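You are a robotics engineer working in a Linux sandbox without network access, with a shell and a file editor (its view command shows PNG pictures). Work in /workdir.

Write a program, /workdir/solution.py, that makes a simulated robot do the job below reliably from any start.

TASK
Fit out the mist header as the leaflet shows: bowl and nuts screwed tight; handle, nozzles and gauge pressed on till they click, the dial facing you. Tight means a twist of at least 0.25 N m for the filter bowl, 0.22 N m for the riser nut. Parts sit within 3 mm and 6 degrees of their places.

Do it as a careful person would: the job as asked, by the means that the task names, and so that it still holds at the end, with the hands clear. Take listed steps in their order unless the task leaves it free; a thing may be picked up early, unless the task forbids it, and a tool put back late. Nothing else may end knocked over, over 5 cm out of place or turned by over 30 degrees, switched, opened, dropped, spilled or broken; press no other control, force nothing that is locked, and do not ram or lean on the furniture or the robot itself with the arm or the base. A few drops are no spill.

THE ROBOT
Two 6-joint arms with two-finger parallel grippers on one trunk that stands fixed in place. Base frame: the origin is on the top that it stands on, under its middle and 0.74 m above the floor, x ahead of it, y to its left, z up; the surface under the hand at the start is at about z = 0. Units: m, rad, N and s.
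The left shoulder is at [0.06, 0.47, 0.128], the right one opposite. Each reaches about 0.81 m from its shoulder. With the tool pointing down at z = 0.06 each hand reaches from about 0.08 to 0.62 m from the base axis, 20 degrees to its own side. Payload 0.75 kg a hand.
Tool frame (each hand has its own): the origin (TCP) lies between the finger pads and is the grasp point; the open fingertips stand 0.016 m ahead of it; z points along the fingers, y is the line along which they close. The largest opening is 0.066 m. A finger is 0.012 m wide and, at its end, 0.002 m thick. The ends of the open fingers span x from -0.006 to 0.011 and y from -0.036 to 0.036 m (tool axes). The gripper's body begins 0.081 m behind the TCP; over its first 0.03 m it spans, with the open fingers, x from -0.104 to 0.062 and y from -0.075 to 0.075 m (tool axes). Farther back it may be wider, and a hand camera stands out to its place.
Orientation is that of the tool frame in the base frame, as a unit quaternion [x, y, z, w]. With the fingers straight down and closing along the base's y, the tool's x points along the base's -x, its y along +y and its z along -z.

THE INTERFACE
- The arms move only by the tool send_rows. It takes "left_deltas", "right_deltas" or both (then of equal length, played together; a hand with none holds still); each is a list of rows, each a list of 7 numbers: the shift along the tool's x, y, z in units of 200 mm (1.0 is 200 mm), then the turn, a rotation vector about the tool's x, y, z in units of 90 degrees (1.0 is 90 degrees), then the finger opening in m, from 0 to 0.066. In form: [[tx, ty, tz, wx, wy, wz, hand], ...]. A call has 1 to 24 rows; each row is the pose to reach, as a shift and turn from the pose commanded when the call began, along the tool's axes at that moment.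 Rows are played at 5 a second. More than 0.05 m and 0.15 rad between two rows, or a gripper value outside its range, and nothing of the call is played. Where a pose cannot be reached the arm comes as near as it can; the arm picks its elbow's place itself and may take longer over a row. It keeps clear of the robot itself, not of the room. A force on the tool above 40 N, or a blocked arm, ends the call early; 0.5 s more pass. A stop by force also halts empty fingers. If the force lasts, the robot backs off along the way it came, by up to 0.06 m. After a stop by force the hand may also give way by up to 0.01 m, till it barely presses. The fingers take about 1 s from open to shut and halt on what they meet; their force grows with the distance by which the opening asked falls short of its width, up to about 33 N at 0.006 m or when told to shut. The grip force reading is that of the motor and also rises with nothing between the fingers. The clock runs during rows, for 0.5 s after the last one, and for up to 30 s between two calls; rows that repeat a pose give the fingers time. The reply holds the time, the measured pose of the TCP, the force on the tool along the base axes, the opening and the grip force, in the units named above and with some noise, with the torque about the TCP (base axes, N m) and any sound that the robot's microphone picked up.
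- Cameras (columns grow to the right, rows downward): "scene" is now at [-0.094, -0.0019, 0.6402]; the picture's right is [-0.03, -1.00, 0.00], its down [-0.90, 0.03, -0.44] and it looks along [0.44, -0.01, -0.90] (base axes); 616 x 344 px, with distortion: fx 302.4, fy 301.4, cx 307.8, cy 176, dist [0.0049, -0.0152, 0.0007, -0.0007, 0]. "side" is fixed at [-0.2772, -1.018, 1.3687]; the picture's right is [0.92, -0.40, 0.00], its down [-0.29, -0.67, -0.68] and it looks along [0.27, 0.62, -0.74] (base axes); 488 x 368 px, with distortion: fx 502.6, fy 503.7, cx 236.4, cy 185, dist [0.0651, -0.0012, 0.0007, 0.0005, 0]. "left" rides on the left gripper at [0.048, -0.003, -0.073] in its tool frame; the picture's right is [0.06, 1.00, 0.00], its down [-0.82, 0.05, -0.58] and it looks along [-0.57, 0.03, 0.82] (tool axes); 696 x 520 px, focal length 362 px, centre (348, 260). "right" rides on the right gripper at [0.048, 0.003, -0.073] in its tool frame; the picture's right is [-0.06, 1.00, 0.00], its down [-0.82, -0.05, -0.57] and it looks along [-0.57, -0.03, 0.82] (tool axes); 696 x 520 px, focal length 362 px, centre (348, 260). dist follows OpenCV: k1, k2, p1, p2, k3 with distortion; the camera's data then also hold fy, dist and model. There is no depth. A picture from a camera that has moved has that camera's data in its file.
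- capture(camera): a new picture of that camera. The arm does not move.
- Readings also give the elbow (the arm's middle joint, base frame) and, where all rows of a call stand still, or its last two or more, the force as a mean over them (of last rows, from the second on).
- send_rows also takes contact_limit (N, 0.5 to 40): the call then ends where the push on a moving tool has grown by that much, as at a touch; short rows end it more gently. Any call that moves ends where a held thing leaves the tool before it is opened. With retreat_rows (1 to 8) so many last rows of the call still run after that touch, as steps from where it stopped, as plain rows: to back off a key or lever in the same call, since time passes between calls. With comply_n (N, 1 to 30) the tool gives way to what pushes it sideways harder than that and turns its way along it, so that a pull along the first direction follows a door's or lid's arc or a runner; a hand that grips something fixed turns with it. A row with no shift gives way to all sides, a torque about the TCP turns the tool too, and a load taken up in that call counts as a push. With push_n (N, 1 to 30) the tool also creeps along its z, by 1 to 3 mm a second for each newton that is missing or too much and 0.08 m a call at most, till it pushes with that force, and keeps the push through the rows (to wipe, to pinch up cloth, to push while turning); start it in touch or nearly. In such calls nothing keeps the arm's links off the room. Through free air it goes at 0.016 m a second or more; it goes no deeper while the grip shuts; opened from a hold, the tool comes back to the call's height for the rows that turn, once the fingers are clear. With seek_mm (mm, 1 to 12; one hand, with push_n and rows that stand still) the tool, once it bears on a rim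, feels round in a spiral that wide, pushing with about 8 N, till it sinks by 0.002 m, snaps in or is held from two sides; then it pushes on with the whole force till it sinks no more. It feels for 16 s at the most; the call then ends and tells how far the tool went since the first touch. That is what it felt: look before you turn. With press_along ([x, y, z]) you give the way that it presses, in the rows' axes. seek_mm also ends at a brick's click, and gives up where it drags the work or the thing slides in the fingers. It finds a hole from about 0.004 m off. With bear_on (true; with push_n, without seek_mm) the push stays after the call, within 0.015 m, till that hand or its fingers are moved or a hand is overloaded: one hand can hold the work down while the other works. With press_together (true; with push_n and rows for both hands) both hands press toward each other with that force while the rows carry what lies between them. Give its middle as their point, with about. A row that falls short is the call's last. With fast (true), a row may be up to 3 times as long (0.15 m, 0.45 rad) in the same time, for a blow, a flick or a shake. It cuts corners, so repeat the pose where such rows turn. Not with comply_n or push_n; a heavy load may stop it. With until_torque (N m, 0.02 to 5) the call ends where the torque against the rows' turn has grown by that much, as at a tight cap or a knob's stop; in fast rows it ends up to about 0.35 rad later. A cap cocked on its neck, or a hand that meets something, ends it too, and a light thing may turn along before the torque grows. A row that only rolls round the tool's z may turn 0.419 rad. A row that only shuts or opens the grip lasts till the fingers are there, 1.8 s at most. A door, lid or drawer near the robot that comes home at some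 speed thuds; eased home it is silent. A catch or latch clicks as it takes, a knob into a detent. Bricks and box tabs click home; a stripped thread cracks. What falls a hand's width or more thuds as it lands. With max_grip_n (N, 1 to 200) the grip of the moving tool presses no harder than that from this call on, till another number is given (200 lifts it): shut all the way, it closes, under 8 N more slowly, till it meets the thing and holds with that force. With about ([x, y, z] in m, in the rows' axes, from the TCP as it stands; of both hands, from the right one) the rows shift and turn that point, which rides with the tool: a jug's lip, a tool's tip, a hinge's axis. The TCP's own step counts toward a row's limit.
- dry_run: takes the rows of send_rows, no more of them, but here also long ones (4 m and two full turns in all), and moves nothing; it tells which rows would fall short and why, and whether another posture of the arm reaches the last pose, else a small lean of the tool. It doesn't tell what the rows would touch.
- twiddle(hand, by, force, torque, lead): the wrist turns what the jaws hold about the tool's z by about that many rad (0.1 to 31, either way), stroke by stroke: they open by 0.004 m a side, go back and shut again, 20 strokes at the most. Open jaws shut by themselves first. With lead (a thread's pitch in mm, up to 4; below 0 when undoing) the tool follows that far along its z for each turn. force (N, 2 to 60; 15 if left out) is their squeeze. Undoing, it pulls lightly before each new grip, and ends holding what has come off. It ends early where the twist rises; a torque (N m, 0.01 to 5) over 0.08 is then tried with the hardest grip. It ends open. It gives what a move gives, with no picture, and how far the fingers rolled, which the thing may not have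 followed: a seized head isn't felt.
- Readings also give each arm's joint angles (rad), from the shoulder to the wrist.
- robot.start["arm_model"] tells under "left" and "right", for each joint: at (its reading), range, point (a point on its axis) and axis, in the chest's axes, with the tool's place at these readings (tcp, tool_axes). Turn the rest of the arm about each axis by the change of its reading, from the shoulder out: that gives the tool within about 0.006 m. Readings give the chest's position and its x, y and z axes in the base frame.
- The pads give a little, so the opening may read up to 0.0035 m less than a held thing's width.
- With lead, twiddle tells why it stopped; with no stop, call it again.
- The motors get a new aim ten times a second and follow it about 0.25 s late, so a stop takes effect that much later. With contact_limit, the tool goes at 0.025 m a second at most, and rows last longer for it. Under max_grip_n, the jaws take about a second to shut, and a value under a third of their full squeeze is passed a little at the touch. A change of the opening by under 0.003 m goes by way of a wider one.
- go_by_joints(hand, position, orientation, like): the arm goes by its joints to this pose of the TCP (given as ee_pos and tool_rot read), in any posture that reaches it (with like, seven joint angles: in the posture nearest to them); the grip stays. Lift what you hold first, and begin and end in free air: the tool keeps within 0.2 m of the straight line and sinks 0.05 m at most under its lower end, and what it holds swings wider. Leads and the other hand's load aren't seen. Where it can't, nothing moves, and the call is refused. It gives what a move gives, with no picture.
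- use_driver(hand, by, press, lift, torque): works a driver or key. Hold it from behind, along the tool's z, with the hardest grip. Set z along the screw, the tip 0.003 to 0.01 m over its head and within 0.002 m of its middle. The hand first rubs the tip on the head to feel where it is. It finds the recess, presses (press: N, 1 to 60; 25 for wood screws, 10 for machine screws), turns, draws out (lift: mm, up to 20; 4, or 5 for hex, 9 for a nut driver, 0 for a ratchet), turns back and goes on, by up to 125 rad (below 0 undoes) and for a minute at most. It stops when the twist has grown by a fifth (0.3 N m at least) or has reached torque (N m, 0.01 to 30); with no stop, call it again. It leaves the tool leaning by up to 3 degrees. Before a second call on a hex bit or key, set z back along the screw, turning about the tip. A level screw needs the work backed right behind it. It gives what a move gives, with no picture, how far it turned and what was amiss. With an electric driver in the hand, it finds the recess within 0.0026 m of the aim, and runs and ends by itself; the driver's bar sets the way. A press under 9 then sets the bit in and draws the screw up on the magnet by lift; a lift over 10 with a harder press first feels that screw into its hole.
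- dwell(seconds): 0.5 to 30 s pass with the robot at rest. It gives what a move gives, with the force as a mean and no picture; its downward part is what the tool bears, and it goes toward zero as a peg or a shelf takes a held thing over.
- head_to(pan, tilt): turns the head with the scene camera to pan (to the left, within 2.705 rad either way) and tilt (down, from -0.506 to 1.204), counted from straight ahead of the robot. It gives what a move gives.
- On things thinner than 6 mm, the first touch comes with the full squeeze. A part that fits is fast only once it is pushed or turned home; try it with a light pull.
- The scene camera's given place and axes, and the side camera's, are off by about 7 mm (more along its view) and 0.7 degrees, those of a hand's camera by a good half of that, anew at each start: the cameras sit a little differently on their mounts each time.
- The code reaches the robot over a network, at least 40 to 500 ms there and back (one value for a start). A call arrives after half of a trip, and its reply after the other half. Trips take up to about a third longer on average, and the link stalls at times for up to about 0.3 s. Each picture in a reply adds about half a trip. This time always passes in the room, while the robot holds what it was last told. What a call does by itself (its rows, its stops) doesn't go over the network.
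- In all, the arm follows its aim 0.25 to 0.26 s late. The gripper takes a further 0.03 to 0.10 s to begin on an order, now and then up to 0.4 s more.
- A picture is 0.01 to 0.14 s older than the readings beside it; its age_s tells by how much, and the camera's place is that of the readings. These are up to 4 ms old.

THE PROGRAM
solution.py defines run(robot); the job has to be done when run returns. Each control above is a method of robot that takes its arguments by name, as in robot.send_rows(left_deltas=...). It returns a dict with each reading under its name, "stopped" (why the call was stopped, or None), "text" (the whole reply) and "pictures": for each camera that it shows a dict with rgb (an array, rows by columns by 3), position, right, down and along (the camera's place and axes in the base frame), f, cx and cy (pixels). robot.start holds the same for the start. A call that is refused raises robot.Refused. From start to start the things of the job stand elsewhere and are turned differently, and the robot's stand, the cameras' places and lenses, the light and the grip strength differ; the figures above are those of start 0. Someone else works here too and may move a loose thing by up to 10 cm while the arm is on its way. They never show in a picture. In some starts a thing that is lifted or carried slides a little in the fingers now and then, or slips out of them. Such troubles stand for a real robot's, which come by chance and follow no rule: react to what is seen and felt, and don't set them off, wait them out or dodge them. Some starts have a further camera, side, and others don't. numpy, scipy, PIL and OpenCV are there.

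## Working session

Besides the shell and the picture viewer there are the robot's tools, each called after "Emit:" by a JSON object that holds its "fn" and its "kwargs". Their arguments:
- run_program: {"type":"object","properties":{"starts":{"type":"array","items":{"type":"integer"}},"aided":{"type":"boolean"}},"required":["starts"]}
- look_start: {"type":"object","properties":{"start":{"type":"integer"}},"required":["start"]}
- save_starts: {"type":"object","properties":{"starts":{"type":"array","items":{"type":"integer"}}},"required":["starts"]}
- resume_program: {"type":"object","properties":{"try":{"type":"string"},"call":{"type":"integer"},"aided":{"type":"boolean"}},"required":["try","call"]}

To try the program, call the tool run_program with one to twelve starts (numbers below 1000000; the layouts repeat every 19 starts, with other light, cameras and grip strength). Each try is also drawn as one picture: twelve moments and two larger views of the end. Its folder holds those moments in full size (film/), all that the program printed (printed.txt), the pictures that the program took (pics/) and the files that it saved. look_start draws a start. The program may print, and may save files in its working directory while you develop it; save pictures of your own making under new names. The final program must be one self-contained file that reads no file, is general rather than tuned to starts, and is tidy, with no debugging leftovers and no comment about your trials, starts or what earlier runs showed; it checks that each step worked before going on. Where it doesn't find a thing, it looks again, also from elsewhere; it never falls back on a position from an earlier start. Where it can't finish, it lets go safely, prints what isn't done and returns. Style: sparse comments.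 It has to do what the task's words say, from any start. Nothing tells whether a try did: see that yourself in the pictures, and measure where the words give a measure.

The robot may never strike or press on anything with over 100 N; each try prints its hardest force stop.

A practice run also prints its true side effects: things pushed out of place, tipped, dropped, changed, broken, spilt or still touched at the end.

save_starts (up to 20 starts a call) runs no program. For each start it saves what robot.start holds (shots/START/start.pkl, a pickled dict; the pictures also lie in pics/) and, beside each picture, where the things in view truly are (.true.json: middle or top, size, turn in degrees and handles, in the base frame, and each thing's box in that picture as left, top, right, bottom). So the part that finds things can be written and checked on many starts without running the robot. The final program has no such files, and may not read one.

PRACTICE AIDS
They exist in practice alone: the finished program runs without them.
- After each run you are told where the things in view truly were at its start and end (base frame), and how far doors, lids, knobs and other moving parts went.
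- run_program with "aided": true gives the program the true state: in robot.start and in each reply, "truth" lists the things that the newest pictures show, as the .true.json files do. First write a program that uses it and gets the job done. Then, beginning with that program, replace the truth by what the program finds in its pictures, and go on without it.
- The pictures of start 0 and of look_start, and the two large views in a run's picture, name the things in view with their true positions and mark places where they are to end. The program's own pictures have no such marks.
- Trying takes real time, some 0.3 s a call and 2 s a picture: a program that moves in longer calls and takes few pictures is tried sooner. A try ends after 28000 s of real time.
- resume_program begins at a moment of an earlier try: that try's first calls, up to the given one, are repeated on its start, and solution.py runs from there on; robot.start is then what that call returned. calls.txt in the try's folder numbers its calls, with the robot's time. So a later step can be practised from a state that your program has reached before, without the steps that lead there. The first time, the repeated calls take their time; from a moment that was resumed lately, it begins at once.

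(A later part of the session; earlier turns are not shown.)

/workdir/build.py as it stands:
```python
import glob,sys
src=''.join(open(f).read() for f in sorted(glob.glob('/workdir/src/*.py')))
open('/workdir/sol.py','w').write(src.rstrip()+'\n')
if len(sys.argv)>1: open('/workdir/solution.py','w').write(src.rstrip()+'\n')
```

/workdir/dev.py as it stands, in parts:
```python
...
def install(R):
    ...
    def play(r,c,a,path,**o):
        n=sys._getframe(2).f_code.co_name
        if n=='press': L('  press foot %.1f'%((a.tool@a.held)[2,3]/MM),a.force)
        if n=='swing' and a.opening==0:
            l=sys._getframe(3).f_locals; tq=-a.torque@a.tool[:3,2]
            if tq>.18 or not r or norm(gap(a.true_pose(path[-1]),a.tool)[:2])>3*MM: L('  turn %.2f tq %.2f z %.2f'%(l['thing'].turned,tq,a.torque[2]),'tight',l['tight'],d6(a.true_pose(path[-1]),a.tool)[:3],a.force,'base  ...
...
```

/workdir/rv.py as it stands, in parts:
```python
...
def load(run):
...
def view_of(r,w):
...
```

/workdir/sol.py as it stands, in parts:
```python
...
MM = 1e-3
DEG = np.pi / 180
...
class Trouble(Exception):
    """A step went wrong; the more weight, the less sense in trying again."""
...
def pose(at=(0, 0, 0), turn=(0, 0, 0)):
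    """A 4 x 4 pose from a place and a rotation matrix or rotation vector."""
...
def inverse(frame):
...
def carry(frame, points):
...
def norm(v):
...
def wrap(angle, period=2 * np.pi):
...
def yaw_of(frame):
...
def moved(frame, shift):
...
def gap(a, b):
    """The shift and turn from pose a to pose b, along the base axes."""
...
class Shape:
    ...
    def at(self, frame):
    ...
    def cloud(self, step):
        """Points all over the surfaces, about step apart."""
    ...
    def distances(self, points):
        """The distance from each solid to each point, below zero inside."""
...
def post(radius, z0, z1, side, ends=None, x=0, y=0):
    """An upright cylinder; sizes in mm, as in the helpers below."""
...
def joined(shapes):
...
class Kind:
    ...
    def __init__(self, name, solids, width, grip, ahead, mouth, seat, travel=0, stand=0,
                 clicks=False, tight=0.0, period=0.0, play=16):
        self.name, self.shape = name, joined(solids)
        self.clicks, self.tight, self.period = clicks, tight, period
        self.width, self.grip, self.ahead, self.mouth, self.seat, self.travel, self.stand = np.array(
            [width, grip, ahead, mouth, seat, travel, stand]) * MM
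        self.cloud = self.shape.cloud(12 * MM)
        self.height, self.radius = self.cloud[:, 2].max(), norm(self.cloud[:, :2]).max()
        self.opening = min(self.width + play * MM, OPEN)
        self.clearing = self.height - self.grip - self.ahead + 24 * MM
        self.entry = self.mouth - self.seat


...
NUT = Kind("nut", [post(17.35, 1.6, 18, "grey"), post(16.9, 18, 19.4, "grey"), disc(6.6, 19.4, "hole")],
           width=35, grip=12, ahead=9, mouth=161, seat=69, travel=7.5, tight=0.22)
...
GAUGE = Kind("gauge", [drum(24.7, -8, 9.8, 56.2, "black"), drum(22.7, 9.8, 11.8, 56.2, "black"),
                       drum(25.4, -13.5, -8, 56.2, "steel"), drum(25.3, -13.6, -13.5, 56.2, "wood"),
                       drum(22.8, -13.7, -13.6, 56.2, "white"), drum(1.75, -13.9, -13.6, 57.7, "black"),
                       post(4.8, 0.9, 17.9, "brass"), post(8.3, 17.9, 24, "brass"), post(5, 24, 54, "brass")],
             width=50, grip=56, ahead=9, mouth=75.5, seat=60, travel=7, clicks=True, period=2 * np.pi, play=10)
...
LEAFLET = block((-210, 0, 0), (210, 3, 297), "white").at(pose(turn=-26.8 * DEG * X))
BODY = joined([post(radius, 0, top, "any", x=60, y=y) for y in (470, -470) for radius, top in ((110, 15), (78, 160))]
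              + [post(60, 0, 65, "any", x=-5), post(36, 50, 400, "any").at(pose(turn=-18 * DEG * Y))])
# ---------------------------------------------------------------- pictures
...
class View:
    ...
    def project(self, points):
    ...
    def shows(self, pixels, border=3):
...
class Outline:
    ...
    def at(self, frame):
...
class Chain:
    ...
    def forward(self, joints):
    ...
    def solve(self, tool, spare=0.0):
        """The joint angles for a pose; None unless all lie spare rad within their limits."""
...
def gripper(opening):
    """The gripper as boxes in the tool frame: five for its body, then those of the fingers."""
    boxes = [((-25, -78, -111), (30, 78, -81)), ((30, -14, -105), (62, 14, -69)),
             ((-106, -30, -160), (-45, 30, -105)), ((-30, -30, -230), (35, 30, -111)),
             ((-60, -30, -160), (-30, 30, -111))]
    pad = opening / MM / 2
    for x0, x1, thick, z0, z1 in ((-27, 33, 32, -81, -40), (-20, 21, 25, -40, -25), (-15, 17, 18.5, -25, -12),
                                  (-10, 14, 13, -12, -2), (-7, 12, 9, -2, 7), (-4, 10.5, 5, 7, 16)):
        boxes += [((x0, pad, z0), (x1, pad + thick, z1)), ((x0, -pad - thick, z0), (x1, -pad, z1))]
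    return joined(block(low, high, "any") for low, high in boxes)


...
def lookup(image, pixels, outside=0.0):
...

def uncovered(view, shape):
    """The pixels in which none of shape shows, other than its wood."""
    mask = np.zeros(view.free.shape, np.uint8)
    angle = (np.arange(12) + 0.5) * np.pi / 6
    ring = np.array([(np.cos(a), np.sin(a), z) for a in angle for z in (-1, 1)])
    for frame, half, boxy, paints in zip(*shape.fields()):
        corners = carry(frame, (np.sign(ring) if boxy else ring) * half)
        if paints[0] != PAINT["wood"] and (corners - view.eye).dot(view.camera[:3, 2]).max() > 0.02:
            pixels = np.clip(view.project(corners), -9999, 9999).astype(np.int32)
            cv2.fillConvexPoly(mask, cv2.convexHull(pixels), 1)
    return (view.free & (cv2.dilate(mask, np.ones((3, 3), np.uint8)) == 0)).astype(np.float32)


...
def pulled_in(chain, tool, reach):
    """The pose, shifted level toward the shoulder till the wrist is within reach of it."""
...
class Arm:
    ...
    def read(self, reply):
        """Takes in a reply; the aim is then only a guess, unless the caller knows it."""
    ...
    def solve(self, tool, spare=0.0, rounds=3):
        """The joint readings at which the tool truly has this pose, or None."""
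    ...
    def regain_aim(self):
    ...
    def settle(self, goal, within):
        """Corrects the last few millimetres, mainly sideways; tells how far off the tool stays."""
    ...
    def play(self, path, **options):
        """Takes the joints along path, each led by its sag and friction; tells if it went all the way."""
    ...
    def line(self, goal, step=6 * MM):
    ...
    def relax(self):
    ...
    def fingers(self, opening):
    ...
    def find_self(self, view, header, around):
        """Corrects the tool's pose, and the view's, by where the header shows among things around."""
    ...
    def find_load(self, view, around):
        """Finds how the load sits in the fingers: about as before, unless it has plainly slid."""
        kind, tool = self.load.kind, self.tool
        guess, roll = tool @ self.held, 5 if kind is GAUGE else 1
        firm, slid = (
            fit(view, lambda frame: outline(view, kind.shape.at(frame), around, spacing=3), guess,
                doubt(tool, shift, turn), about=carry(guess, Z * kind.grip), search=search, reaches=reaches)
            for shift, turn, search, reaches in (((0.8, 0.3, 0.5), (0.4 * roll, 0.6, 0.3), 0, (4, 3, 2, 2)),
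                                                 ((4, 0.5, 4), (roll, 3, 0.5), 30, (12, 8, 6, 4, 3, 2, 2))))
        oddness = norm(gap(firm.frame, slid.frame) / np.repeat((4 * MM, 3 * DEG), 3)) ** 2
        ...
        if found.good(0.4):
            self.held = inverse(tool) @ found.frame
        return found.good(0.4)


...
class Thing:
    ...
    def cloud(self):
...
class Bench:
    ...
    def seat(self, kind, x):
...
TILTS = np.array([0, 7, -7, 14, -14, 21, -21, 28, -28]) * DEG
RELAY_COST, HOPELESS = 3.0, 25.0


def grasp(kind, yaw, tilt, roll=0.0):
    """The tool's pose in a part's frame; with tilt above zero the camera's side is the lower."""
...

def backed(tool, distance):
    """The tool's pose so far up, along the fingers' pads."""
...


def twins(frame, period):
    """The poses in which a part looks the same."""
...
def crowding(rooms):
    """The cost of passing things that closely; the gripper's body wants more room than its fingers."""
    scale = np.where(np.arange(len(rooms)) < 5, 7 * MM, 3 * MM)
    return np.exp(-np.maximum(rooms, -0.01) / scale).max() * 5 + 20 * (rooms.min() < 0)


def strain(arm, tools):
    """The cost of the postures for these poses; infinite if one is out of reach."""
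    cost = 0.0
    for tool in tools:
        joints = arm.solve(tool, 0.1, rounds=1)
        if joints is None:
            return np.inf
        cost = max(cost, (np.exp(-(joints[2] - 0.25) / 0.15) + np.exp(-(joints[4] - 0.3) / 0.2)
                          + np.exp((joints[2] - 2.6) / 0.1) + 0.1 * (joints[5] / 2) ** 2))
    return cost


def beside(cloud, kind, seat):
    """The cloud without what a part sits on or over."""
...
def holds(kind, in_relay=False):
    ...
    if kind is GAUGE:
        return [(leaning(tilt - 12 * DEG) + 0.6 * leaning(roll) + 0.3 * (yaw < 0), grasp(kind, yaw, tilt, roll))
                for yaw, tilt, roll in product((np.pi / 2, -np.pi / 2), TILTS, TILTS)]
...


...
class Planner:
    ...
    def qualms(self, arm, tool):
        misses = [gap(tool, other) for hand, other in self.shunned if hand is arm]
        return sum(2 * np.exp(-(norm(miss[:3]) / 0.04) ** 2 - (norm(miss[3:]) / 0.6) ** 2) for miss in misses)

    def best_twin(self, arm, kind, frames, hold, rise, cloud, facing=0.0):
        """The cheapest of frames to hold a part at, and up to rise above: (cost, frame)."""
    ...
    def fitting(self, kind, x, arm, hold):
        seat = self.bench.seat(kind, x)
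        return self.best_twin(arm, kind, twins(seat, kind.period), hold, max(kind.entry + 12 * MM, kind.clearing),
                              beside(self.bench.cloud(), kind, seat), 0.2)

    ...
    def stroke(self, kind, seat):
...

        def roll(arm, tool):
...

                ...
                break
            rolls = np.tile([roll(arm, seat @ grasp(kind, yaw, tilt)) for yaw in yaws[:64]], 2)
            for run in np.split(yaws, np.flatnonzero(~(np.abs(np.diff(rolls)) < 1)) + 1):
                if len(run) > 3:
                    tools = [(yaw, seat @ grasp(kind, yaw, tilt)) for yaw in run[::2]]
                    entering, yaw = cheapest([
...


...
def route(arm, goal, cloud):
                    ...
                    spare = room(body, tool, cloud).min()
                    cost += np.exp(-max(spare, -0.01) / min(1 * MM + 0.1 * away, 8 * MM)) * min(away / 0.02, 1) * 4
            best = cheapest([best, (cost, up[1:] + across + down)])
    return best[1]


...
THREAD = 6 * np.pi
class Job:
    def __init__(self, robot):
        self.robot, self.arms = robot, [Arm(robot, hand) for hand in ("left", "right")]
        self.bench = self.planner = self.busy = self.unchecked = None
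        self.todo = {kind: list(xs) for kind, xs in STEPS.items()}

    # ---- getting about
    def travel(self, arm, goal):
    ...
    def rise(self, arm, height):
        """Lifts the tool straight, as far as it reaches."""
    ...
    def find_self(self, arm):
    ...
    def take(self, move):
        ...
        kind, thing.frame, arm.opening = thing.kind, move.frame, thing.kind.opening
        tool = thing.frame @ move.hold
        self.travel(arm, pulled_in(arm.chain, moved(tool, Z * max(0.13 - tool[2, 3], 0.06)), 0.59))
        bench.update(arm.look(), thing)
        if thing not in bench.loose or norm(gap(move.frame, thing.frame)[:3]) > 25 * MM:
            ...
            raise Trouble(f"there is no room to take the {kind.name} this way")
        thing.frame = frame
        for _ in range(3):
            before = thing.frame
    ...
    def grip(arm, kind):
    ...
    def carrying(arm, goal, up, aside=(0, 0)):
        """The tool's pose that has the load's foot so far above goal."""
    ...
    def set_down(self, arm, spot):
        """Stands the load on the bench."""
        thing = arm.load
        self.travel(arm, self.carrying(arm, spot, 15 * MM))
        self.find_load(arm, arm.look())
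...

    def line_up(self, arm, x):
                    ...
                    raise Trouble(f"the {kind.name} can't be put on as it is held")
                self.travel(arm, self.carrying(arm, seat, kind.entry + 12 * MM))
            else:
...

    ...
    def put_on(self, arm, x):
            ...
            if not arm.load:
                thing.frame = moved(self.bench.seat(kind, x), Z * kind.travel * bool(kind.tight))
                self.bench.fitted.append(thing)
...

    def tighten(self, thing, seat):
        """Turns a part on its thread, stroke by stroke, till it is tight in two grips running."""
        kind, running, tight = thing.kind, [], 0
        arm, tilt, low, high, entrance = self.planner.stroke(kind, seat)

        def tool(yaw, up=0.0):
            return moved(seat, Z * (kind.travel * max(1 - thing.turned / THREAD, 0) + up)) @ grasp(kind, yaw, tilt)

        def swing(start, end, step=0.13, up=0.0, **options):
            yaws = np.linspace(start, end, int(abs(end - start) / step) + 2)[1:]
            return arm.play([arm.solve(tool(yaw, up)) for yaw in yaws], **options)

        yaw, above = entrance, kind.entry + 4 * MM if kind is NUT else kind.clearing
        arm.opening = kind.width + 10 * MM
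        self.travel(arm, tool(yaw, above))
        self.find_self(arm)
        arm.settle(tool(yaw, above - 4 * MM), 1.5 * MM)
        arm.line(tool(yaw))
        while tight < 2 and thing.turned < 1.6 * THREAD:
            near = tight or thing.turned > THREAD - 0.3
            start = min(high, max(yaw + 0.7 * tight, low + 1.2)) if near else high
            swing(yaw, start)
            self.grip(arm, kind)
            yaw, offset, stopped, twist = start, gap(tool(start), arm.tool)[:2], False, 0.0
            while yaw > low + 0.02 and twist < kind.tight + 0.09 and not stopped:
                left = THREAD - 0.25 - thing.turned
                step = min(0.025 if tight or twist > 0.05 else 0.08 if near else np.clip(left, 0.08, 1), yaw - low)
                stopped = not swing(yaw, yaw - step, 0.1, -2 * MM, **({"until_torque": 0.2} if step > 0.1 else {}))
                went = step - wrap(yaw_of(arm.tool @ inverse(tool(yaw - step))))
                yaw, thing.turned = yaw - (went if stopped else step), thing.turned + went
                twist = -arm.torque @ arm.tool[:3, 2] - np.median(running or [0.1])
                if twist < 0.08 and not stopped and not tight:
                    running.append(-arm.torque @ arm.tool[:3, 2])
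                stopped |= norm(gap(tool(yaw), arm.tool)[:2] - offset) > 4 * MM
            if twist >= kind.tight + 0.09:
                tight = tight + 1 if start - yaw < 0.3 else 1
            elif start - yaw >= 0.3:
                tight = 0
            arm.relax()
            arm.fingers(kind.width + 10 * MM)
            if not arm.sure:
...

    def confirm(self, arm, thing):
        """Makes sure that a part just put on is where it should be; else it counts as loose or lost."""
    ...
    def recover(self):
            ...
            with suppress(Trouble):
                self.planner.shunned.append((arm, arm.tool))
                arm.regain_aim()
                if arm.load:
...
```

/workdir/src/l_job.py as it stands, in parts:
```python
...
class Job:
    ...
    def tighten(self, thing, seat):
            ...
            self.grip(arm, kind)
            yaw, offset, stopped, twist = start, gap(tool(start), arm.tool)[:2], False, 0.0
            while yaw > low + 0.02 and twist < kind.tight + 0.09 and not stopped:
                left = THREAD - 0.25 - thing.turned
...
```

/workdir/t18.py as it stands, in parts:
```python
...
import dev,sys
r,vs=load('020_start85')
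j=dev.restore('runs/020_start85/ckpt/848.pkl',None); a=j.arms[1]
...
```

```bash
cd /workdir && cp -r src src_v3 && python3 - <<'E'
import re
def sub(f,a,b):
    s=open('src/'+f).read(); assert s.count(a)==1,(f,a,s.count(a)); open('src/'+f,'w').write(s.replace(a,b))
# mast
sub('c_parts.py','''BODY = joined([post(radius, 0, top, "any", x=60, y=y) for y in (470, -470) for radius, top in ((110, 15), (78, 160))]
              + [post(60, 0, 65, "any", x=-5), post(36, 50, 400, "any").at(pose(turn=-18 * DEG * Y))])''',
'''MAST = post(60, 0, 65, "any", x=-5) + post(36, 50, 400, "any").at(pose(turn=-18 * DEG * Y))
BODY = MAST + joined(post(110, 0, 15, "any", x=60, y=y) + post(78, 0, 160, "any", x=60, y=y) for y in (470, -470))''')
sub('g_fingers.py','''five for its body, then those of the fingers."""
    boxes = [((-25, -78, -111), (30, 78, -81)), ((30, -14, -105), (62, 14, -69)),
             ((-106, -30, -160), (-45, 30, -105)), ((-30, -30, -230), (35, 30, -111)),
             ((-60, -30, -160), (-30, 30, -111))]''','''seven for its body, then those of the fingers."""
    boxes = [((-25, -45, -111), (30, 45, -81)), ((-22, 45, -111), (26, 78, -73)), ((-22, -78, -111), (26, -45, -73)),
             ((30, -14, -105), (62, 14, -69)), ((-106, -30, -160), (-45, 30, -105)),
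             ((-30, -30, -230), (35, 30, -111)), ((-60, -30, -160), (-30, 30, -111))]''')
sub('k_plan.py','np.arange(len(rooms)) < 5','np.arange(len(rooms)) < 7')
sub('k_plan.py','''RELAY_COST, HOPELESS = 3.0, 25.0
''','''RELAY_COST, HOPELESS = 3.0, 25.0
HAND = gripper(50 * MM).cloud(20 * MM)
''')
sub('k_plan.py','''def strain(arm, tools):
    """The cost of the postures for these poses; infinite if one is out of reach."""
    cost = 0.0
''','''def near_mast(arm, joints):
    """The cost of a posture close to the mast, which the robot keeps off by its own readings."""
    tool = arm.chain.forward(joints)
    if norm(tool[:2, 3]) > 0.22:
        return 0.0
    return 4 * np.exp(-max(MAST.distances(carry(tool, HAND)).min(), -0.01) / (8 * MM))


def strain(arm, tools):
    """The cost of the postures for these poses and of the way down to them; infinite if out of reach."""
    cost = 0.0
    if norm(tools[0][:2, 3]) < 0.22:
        way = (arm.solve(pulled_in(arm.chain, moved(tools[0], up * Z), 0.585), rounds=1) for up in (0.1, 0.2, 0.28))
        cost = max((near_mast(arm, joints) for joints in way if joints is not None), default=0.0)
''')
sub('k_plan.py','''        cost = max(cost, (np.exp(-(joints[2] - 0.25) / 0.15) + np.exp(-(joints[4] - 0.3) / 0.2)
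                          + np.exp((joints[2] - 2.6) / 0.1) + 0.1 * (joints[5] / 2) ** 2))''',
'''        cost = max(cost, (np.exp(-(joints[2] - 0.25) / 0.15) + np.exp(-(joints[4] - 0.3) / 0.2)
                          + np.exp((joints[2] - 2.6) / 0.1) + 0.1 * (joints[5] / 2) ** 2 + near_mast(arm, joints)))''')
sub('k_plan.py','''* min(away / 0.02, 1) * 4
''','''* min(away / 0.02, 1) * 4
                    cost += near_mast(arm, joints)
''')
# shunning
sub('k_plan.py','''        return sum(2 * np.exp(-(norm(miss[:3]) / 0.04) ** 2 - (norm(miss[3:]) / 0.6) ** 2) for miss in misses)''',
'''        return sum(np.exp(-(norm(miss[:2]) / 0.04) ** 2) * (1 + 2 * np.exp(-(norm(miss[3:]) / 0.6) ** 2))
                   for miss in misses)''')
sub('l_job.py','self.bench = self.planner = self.busy = self.unchecked = None','self.bench = self.planner = self.busy = self.attempt = self.unchecked = None')
sub('l_job.py','''        tool = thing.frame @ move.hold
        self.travel(arm, pulled_in(''','''        tool = thing.frame @ move.hold
        self.attempt = (arm, tool)
        self.travel(arm, pulled_in(''')
sub('l_job.py','''        thing.frame = frame
        for _ in range(3):''','''        thing.frame, self.attempt = frame, (arm, frame @ move.hold)
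        for _ in range(3):''')
sub('l_job.py','''        thing = arm.load
        self.travel(arm, self.carrying(arm, spot, 15 * MM))''','''        thing, self.attempt = arm.load, (arm, self.carrying(arm, spot, 0))
        self.travel(arm, self.carrying(arm, spot, 15 * MM))''')
sub('l_job.py','''                self.travel(arm, self.carrying(arm, seat, kind.entry + 12 * MM))''','''                self.attempt = (arm, self.carrying(arm, seat, 0))
                self.travel(arm, self.carrying(arm, seat, kind.entry + 12 * MM))''')
sub('l_job.py','''                self.planner.shunned.append((arm, arm.tool))
''','''                if self.attempt:
                    self.planner.shunned.append(self.attempt)
                    self.attempt = None
''')
sub('l_job.py','''            self.unchecked = None

    def fit_one''','''            self.unchecked = self.attempt = None
            self.planner.shunned.clear()

    def fit_one''')
# turning
sub('k_plan.py','''def backed(tool, distance):''','''def turning(kind, yaw, tilt):
    """The grasp to turn a part with: higher than for carrying, so that the gripper passes over the risers."""
    return moved(grasp(kind, yaw, tilt), 4 * MM * Z)


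def backed(tool, distance):''')
sub('k_plan.py','roll(arm, seat @ grasp(kind, yaw, tilt))','roll(arm, seat @ turning(kind, yaw, tilt))')
sub('k_plan.py','(yaw, seat @ grasp(kind, yaw, tilt))','(yaw, seat @ turning(kind, yaw, tilt))')
sub('k_plan.py','''        seat = self.bench.seat(kind, x)
        return self.best_twin(arm, kind, twins(seat, kind.period), hold, max(kind.entry + 12 * MM, kind.clearing),
                              beside(self.bench.cloud(), kind, seat), 0.2)''','''        seat, rise = self.bench.seat(kind, x), max(kind.entry + 12 * MM - kind.thread, kind.clearing)
        return self.best_twin(arm, kind, twins(seat, kind.period), moved(hold, kind.thread * Z), rise,
                              beside(self.bench.cloud(), kind, seat), 0.2)''')
sub('c_parts.py','''        self.entry = self.mouth - self.seat
''','''        self.entry, self.thread = self.mouth - self.seat, self.travel * bool(tight)
''')
sub('l_job.py','Z * kind.travel * bool(kind.tight))','Z * kind.thread)')
s=open('src/l_job.py').read()
a=s.index('    def tighten(self'); b=s.index('    def confirm(self')
s=s[:a]+'''    def tighten(self, thing, seat):
        """Turns a part on its thread, stroke by stroke, till it is tight in two grips from different sides."""
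        kind, running, tight, stalls, stuck = thing.kind, [], 0, 0, False
        arm, tilt, low, high, entrance = self.planner.stroke(kind, seat)

        def tool(yaw, up=0.0):
            return moved(seat, Z * (kind.thread * max(1 - thing.turned / THREAD, 0) + up)) @ turning(kind, yaw, tilt)

        def swing(start, end, step=0.13, up=0.0, **options):
            yaws = np.linspace(start, end, int(abs(end - start) / step) + 2)[1:]
            return arm.play([arm.solve(tool(yaw, up)) for yaw in yaws], **options)

        def stroke(yaw, near):
            """Turns till the stroke ends or something holds it; gives the yaw, if it stuck, and if on the twist."""
            offset, stopped, twist = gap(tool(yaw), arm.tool)[:2], False, 0.0
            while yaw > low + 0.02 and twist < kind.tight + 0.09 and not stopped:
                left = THREAD - 0.25 - thing.turned
                step = min(0.025 if tight or twist > 0.05 else 0.08 if near else np.clip(left, 0.08, 1), yaw - low)
                stopped = not swing(yaw, yaw - step, 0.1, -2 * MM, **({"until_torque": 0.2} if step > 0.1 else {}))
                went = step - wrap(yaw_of(arm.tool @ inverse(tool(yaw - step))))
                yaw, thing.turned = yaw - (went if stopped else step), thing.turned + went
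                twist = -arm.torque @ arm.tool[:3, 2] - np.median(running or [0.1])
                if twist < 0.08 and not stopped and not tight:
                    running.append(-arm.torque @ arm.tool[:3, 2])
                stopped |= norm(gap(tool(yaw), arm.tool)[:2] - offset) > 4 * MM
            return yaw, stopped or twist >= kind.tight + 0.09, twist >= kind.tight + 0.09

        yaw, above = entrance, kind.entry if kind is NUT else kind.clearing
        arm.opening, self.attempt = kind.width + 10 * MM, (arm, tool(yaw))
        self.travel(arm, tool(yaw, above))
        self.find_self(arm)
        arm.settle(tool(yaw, above - 4 * MM), 1.5 * MM)
        arm.line(tool(yaw))
        while tight < 2 and stalls < 10 and thing.turned < 1.6 * THREAD:
            near = tight or thing.turned > THREAD - 0.3
            start = min(high, max(yaw, low + 1.2)) if near else high
            if stuck:
                start = min(high, max(yaw + 0.7, low + 1.2)) if yaw + 0.4 < high else max(yaw - 0.5, low + 0.2)
            swing(yaw, start)
            self.grip(arm, kind)
            yaw, stuck, twisted = stroke(start, near)
            if start - yaw >= 0.3:
                tight = int(twisted)
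            elif stuck:
                tight, stalls = tight + twisted, stalls + 1
                if start == high and thing.turned < THREAD - 1:
                    high = max(high - 0.3, (low + high) / 2)
            arm.relax()
            arm.fingers(kind.width + 10 * MM)
            if not arm.sure:
                arm.regain_aim()
        swing(yaw, entrance)
        self.rise(arm, above + 8 * MM)
        if tight < 2:
            raise Trouble(f"the {kind.name} didn't come tight")
        thing.frame = seat

'''+s[b:]
open('src/l_job.py','w').write(s)
# needle
sub('h_find.py','''def uncovered(view, shape):''','''def by_needle(view, frame):
    """A gauge's pose, rolled about its dial till its red needle, if that shows, lies 45 degrees off its stem."""
    run, middle = np.arange(-20, 20.1, 0.25) * MM, np.array([0, -14.5, 56.2]) * MM
    spots = np.stack(np.meshgrid(run, [0.0], run), -1)[0]
    pixels = view.project(carry(frame, middle + spots))
    inside = (norm(spots) < 20 * MM) & view.shows(pixels)
    colours = lookup(view.rgb, pixels)[inside]
    if len(colours) < 1000:
        return frame
    red = colours @ (1, -1, 0) / colours.mean()
    red = np.maximum(red - np.median(red) - 0.08, 1e-9)
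    (width, length), ways = np.linalg.eigh(np.cov(spots[inside][:, ::2].T, aweights=red))
    if np.sqrt(length) < 4 * MM or np.sqrt(width) > 0.8 * MM:
        return frame
    return frame @ twist(0, Y * wrap(np.arctan2(*ways[:, 1]) - 45 * DEG, np.pi), middle)


def uncovered(view, shape):''')
sub('i_arm.py','''        guess, roll = tool @ self.held, 5 if kind is GAUGE else 1
''','''        guess, roll = tool @ self.held, 5 if kind is GAUGE else 1
''')
sub('i_arm.py','''            self.held = inverse(tool) @ found.frame
''','''            self.held = inverse(tool) @ (by_needle(view, found.frame) if kind is GAUGE else found.frame)
''')
sub('k_plan.py','0.3 * (yaw < 0)','1.2 * (yaw < 0)')
E
sed -i 's/sys._getframe(3).f_locals; tq/sys._getframe(4).f_locals; tq/' dev.py; python3 build.py; cat plan1.py; python3 - <<'E'
from rv import *
import sol
r,vs=load('020_start85')
for i,w in enumerate(vs):
    if w['call'] in (992,995,1076,1102):
        v=view_of(r,w); f=w['camera']@inverse(w['mount'])@w['held']; g=by_needle(v,f); print(w['call'],gap(f,g)*np.repeat((1e3,57.3),3))
E
```

```text
from data import *
import time,sys
for s in map(int,sys.argv[1:]):
    t0=time.time(); st=pickle.load(open(f'shots/{s}/start.pkl','rb')); arms=[Arm(Fk(st),h) for h in('left','right')]; H=Hs[s]
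    v=View(st['pictures']['scene']); H2=spot_header(v); B=Bench(H,H@inverse(H2)@spot_leaflet(v,H2)); P=Planner(B,arms); B.loose=[Thing(k,f) for k,f in things(s)]
    v.camera=H@inverse(H2)@v.camera; B.note_rest(v); B.note_block(v); o=f'{s}: '
    def tag(m): return f'{m.thing.kind.name[:3]}:{m.arm.hand[0]}{np.arcsin(-m.hold[2,0])/DEG:.0f}'
    for t in list(B.loose):
        if P.hemmed_in(t): m=P.relay(t,STEPS[t.kind]); t.frame=m.spot; o+='EARLY '+tag(m)+'>R(%.0f,%.0f) '%tuple(m.spot[:2,3]/MM)
    for k,xs in STEPS.items():
        xs=list(xs); n=0
        while xs:
            try: m=P.next_move(k,xs)
            except Trouble as e: o+=f'[{e}] '; break
            o+=tag(m); c=P.taking(m.thing,m.arm,m.hold)[0]
            if c>2.5: o+='!%.0f'%c
            if m.x is None:
                m.thing.frame=m.spot; o+='>R(%.0f,%.0f) '%tuple(m.spot[:2,3]/MM); n+=1
                if n>3: break
                continue
            B.loose.remove(m.thing); m.thing.frame=B.seat(k,m.x)
            if k.tight: arm,l,a,b,_=P.stroke(k,m.thing.frame); o+='(%s%.0f,%.1f)'%(arm.hand[0],l/DEG,b-a)
            B.fitted.append(m.thing); xs.remove(m.x); o+=' '
    print(o,round(time.time()-t0),flush=True)
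992 [ 0.37 -0.36  0.   -0.37 -0.37  0.  ]
995 [ 0.07 -5.05  0.2  -5.16 -0.07  0.04]
1076 [ 0.06 -5.61  0.25 -5.73 -0.06  0.03]
1102 [ 5.74 -3.36  0.39 -3.43 -5.87  0.03]
```

```bash
cd /workdir && sed -i 's/sys._getframe(4).f_locals; tq/sys._getframe(3).f_locals; tq/' dev.py && python3 - <<'E'
def sub(f,a,b):
    s=open('src/'+f).read(); assert s.count(a)==1,(f,a,s.count(a)); open('src/'+f,'w').write(s.replace(a,b))
sub('l_job.py','''        def stroke(yaw, near):''','''        def stroke(start, near):''')
sub('l_job.py','''            offset, stopped, twist = gap(tool(yaw), arm.tool)[:2], False, 0.0
''','''            yaw, offset, stopped, twist = start, gap(tool(start), arm.tool)[:2], False, 0.0
''')
sub('l_job.py','''                left = THREAD - 0.25 - thing.turned
                step = min(0.025 if tight or twist > 0.05 else''','''                left, testing = THREAD - 0.25 - thing.turned, tight and start - yaw < 0.3
                step = min(0.025 if testing or twist > 0.05 else''')
sub('l_job.py','not stopped and not tight:','not stopped and not testing:')
sub('l_job.py','near = tight or thing.turned > THREAD - 0.3','near = thing.turned > THREAD - 0.3')
E
python3 build.py; export OMP_NUM_THREADS=1; (timeout 560 python3 plan1.py 0 1 2 3 4 5 6 7 8 9 > a.txt 2>&1 &) ; timeout 560 python3 plan1.py 10 11 12 13 14 15 16 17 18 > b.txt 2>&1; sleep 15; cat a.txt b.txt
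```

```text
0: sea:l-0 scr:l-0 bow:l-0(l0,5.9) ris:r-0 ris:l-0 ris:r7 nut:r-0(r0,5.8) nut:r7(r0,5.8) nut:r-14(l0,5.9) noz:r-0 noz:r7 noz:l21 han:l-0 gau:l7  63
1: sea:l-0 scr:l-0 bow:l-0(l0,5.9) ris:r-0 ris:l-0 ris:r7 nut:r-0(r0,5.8) nut:r7(r0,5.8) nut:l-0(l0,5.9) noz:r-0 noz:r7 noz:l-7 han:l-0 gau:r14>R(228,-16) gau:l7  74
2: sea:l-0 scr:l-0 bow:l-0(l0,5.8) ris:r-0 ris:r-0 ris:r7 nut:r-0(r0,5.9) nut:r-0(r0,5.9) nut:r-7(r0,5.9) noz:r-0 noz:r-0 noz:r7 han:l-0 gau:r28  32
3: sea:l-0 scr:l-0 bow:l-0(l0,5.9) ris:l7 ris:r14 ris:l14 nut:l7(l0,5.9) nut:r14(r14,2.7) nut:l14(l-14,1.2) noz:r14 noz:l14 noz:r-28 han:l-0 gau:l7  48
4: sea:l-0 scr:l-0 bow:l-0(l0,5.9) ris:r-0 ris:l-0 ris:r7 nut:r-0(r0,5.8) nut:r7(r0,5.8) nut:r14(l0,5.9) noz:r-0 noz:r7 noz:l-7!3 han:l-0 gau:l14  83
5: sea:l-0 scr:l-0 bow:l7(l7,5.9) ris:r-0 ris:r-0 ris:r-0 nut:r-0(r0,5.8) nut:r-0(r0,5.9) nut:r-0(r0,5.8) noz:r-0 noz:r-0 noz:r-7 han:l-0 gau:r14  36
6: sea:l-0 scr:l-0 bow:l-0(l0,5.8) ris:r-0 ris:r-0 ris:r-0 nut:r-0(r0,5.8) nut:r-7(r0,5.9) nut:r-7(r0,5.8) noz:r-0 noz:r-0 noz:r-0 han:l-0 gau:l7  56
7: sea:l-0 scr:l-0 bow:l-0(l0,5.9) ris:r-0 ris:l-0 ris:r-0 nut:r-0(r0,5.8) nut:r-0(r0,5.9) nut:l-14(l0,5.9) noz:r-0 noz:r-7 noz:l14 han:l7!3 gau:l14  101
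10: sea:l-0 scr:l-0 bow:l-0(l0,5.9) ris:r-0 ris:r-0 ris:l14 nut:r-0(r0,5.9) nut:r-0(r0,5.9) nut:r14(l14,2.7) noz:r-0 noz:r-0 noz:r14 han:l-0 gau:l14  55
11: sea:l-0 scr:l-0 bow:l-0(l0,5.9) ris:l7 ris:r14 ris:l14 nut:l7(l0,5.9) nut:r14(r14,2.7) nut:r-0>R(204,-16) nut:l14(l-14,1.2) noz:l-7 noz:r14 noz:l21 han:l-0 gau:l7  73
12: sea:l-0 scr:l-0 bow:r28(l7,5.9) ris:r-0 ris:r-0 ris:r-0 nut:r-0(r0,5.8) nut:r-0(r0,5.8) nut:r-0(r0,5.9) noz:r-0 noz:r-0 noz:r-0 han:l7 gau:r7  38
13: sea:l-0 scr:l-0 bow:l-0(l0,5.9) ris:l-0 ris:r7 ris:l7 nut:r7(r7,3.7) nut:r-21(l-7,1.3) nut:r-0>R(276,8) nut:l-0(l0,5.8) noz:l-0 noz:r7 noz:l7 han:l-7 gau:l12!3>R(204,296) gau:l7  81
14: sea:l-0 scr:l-0 bow:l7(l7,5.9) ris:r-0 ris:r-0 ris:r14 nut:r-0(r0,5.8) nut:r-0(r0,5.8) nut:r14(r-14,1.3) noz:r-0 noz:r-14 noz:r21!5 han:l-14>R(324,368) han:l-0 gau:r7>R(180,-16) gau:l21  83
15: sea:l-0 scr:l-0 bow:l-0(l0,5.8) ris:r-0 ris:r-0 ris:r-0 nut:r-0(r0,5.9) nut:r-0(r0,5.9) nut:r-14(r0,5.9) noz:r-0 noz:r-0 noz:r-0 han:l-0 gau:l7  68
16: sea:l-0 scr:l-0 bow:l-0(l0,5.9) ris:r-0 ris:r-0 ris:l14 nut:r-0(r0,5.9) nut:r-0(r0,5.9) nut:l14(l14,2.7) noz:r-0 noz:r-0 noz:r-14 han:l-0 gau:l7!4  71
17: sea:l-0 scr:l-0 bow:l-0(l0,5.9) ris:r-0 ris:l-0 ris:r-0 nut:r-0(r0,5.8) nut:l-0(l0,5.9) nut:r-0(r0,5.9) noz:r-0 noz:l-0 noz:r-0 han:l-0 gau:l-0  82
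```

```bash
cd /workdir && cat solution.py; rm -rf runs/00[2-9]_* runs/01[6-8]_*/pics runs/019_*/pics runs/020_*/pics; df -h /workdir | tail -1; du -sh runs
```

```text
import sys; sys.path.insert(0,'/workdir'); from dev import run
/dev/vda        252G  4.8G   77G   6% /
3.0G	runs
```

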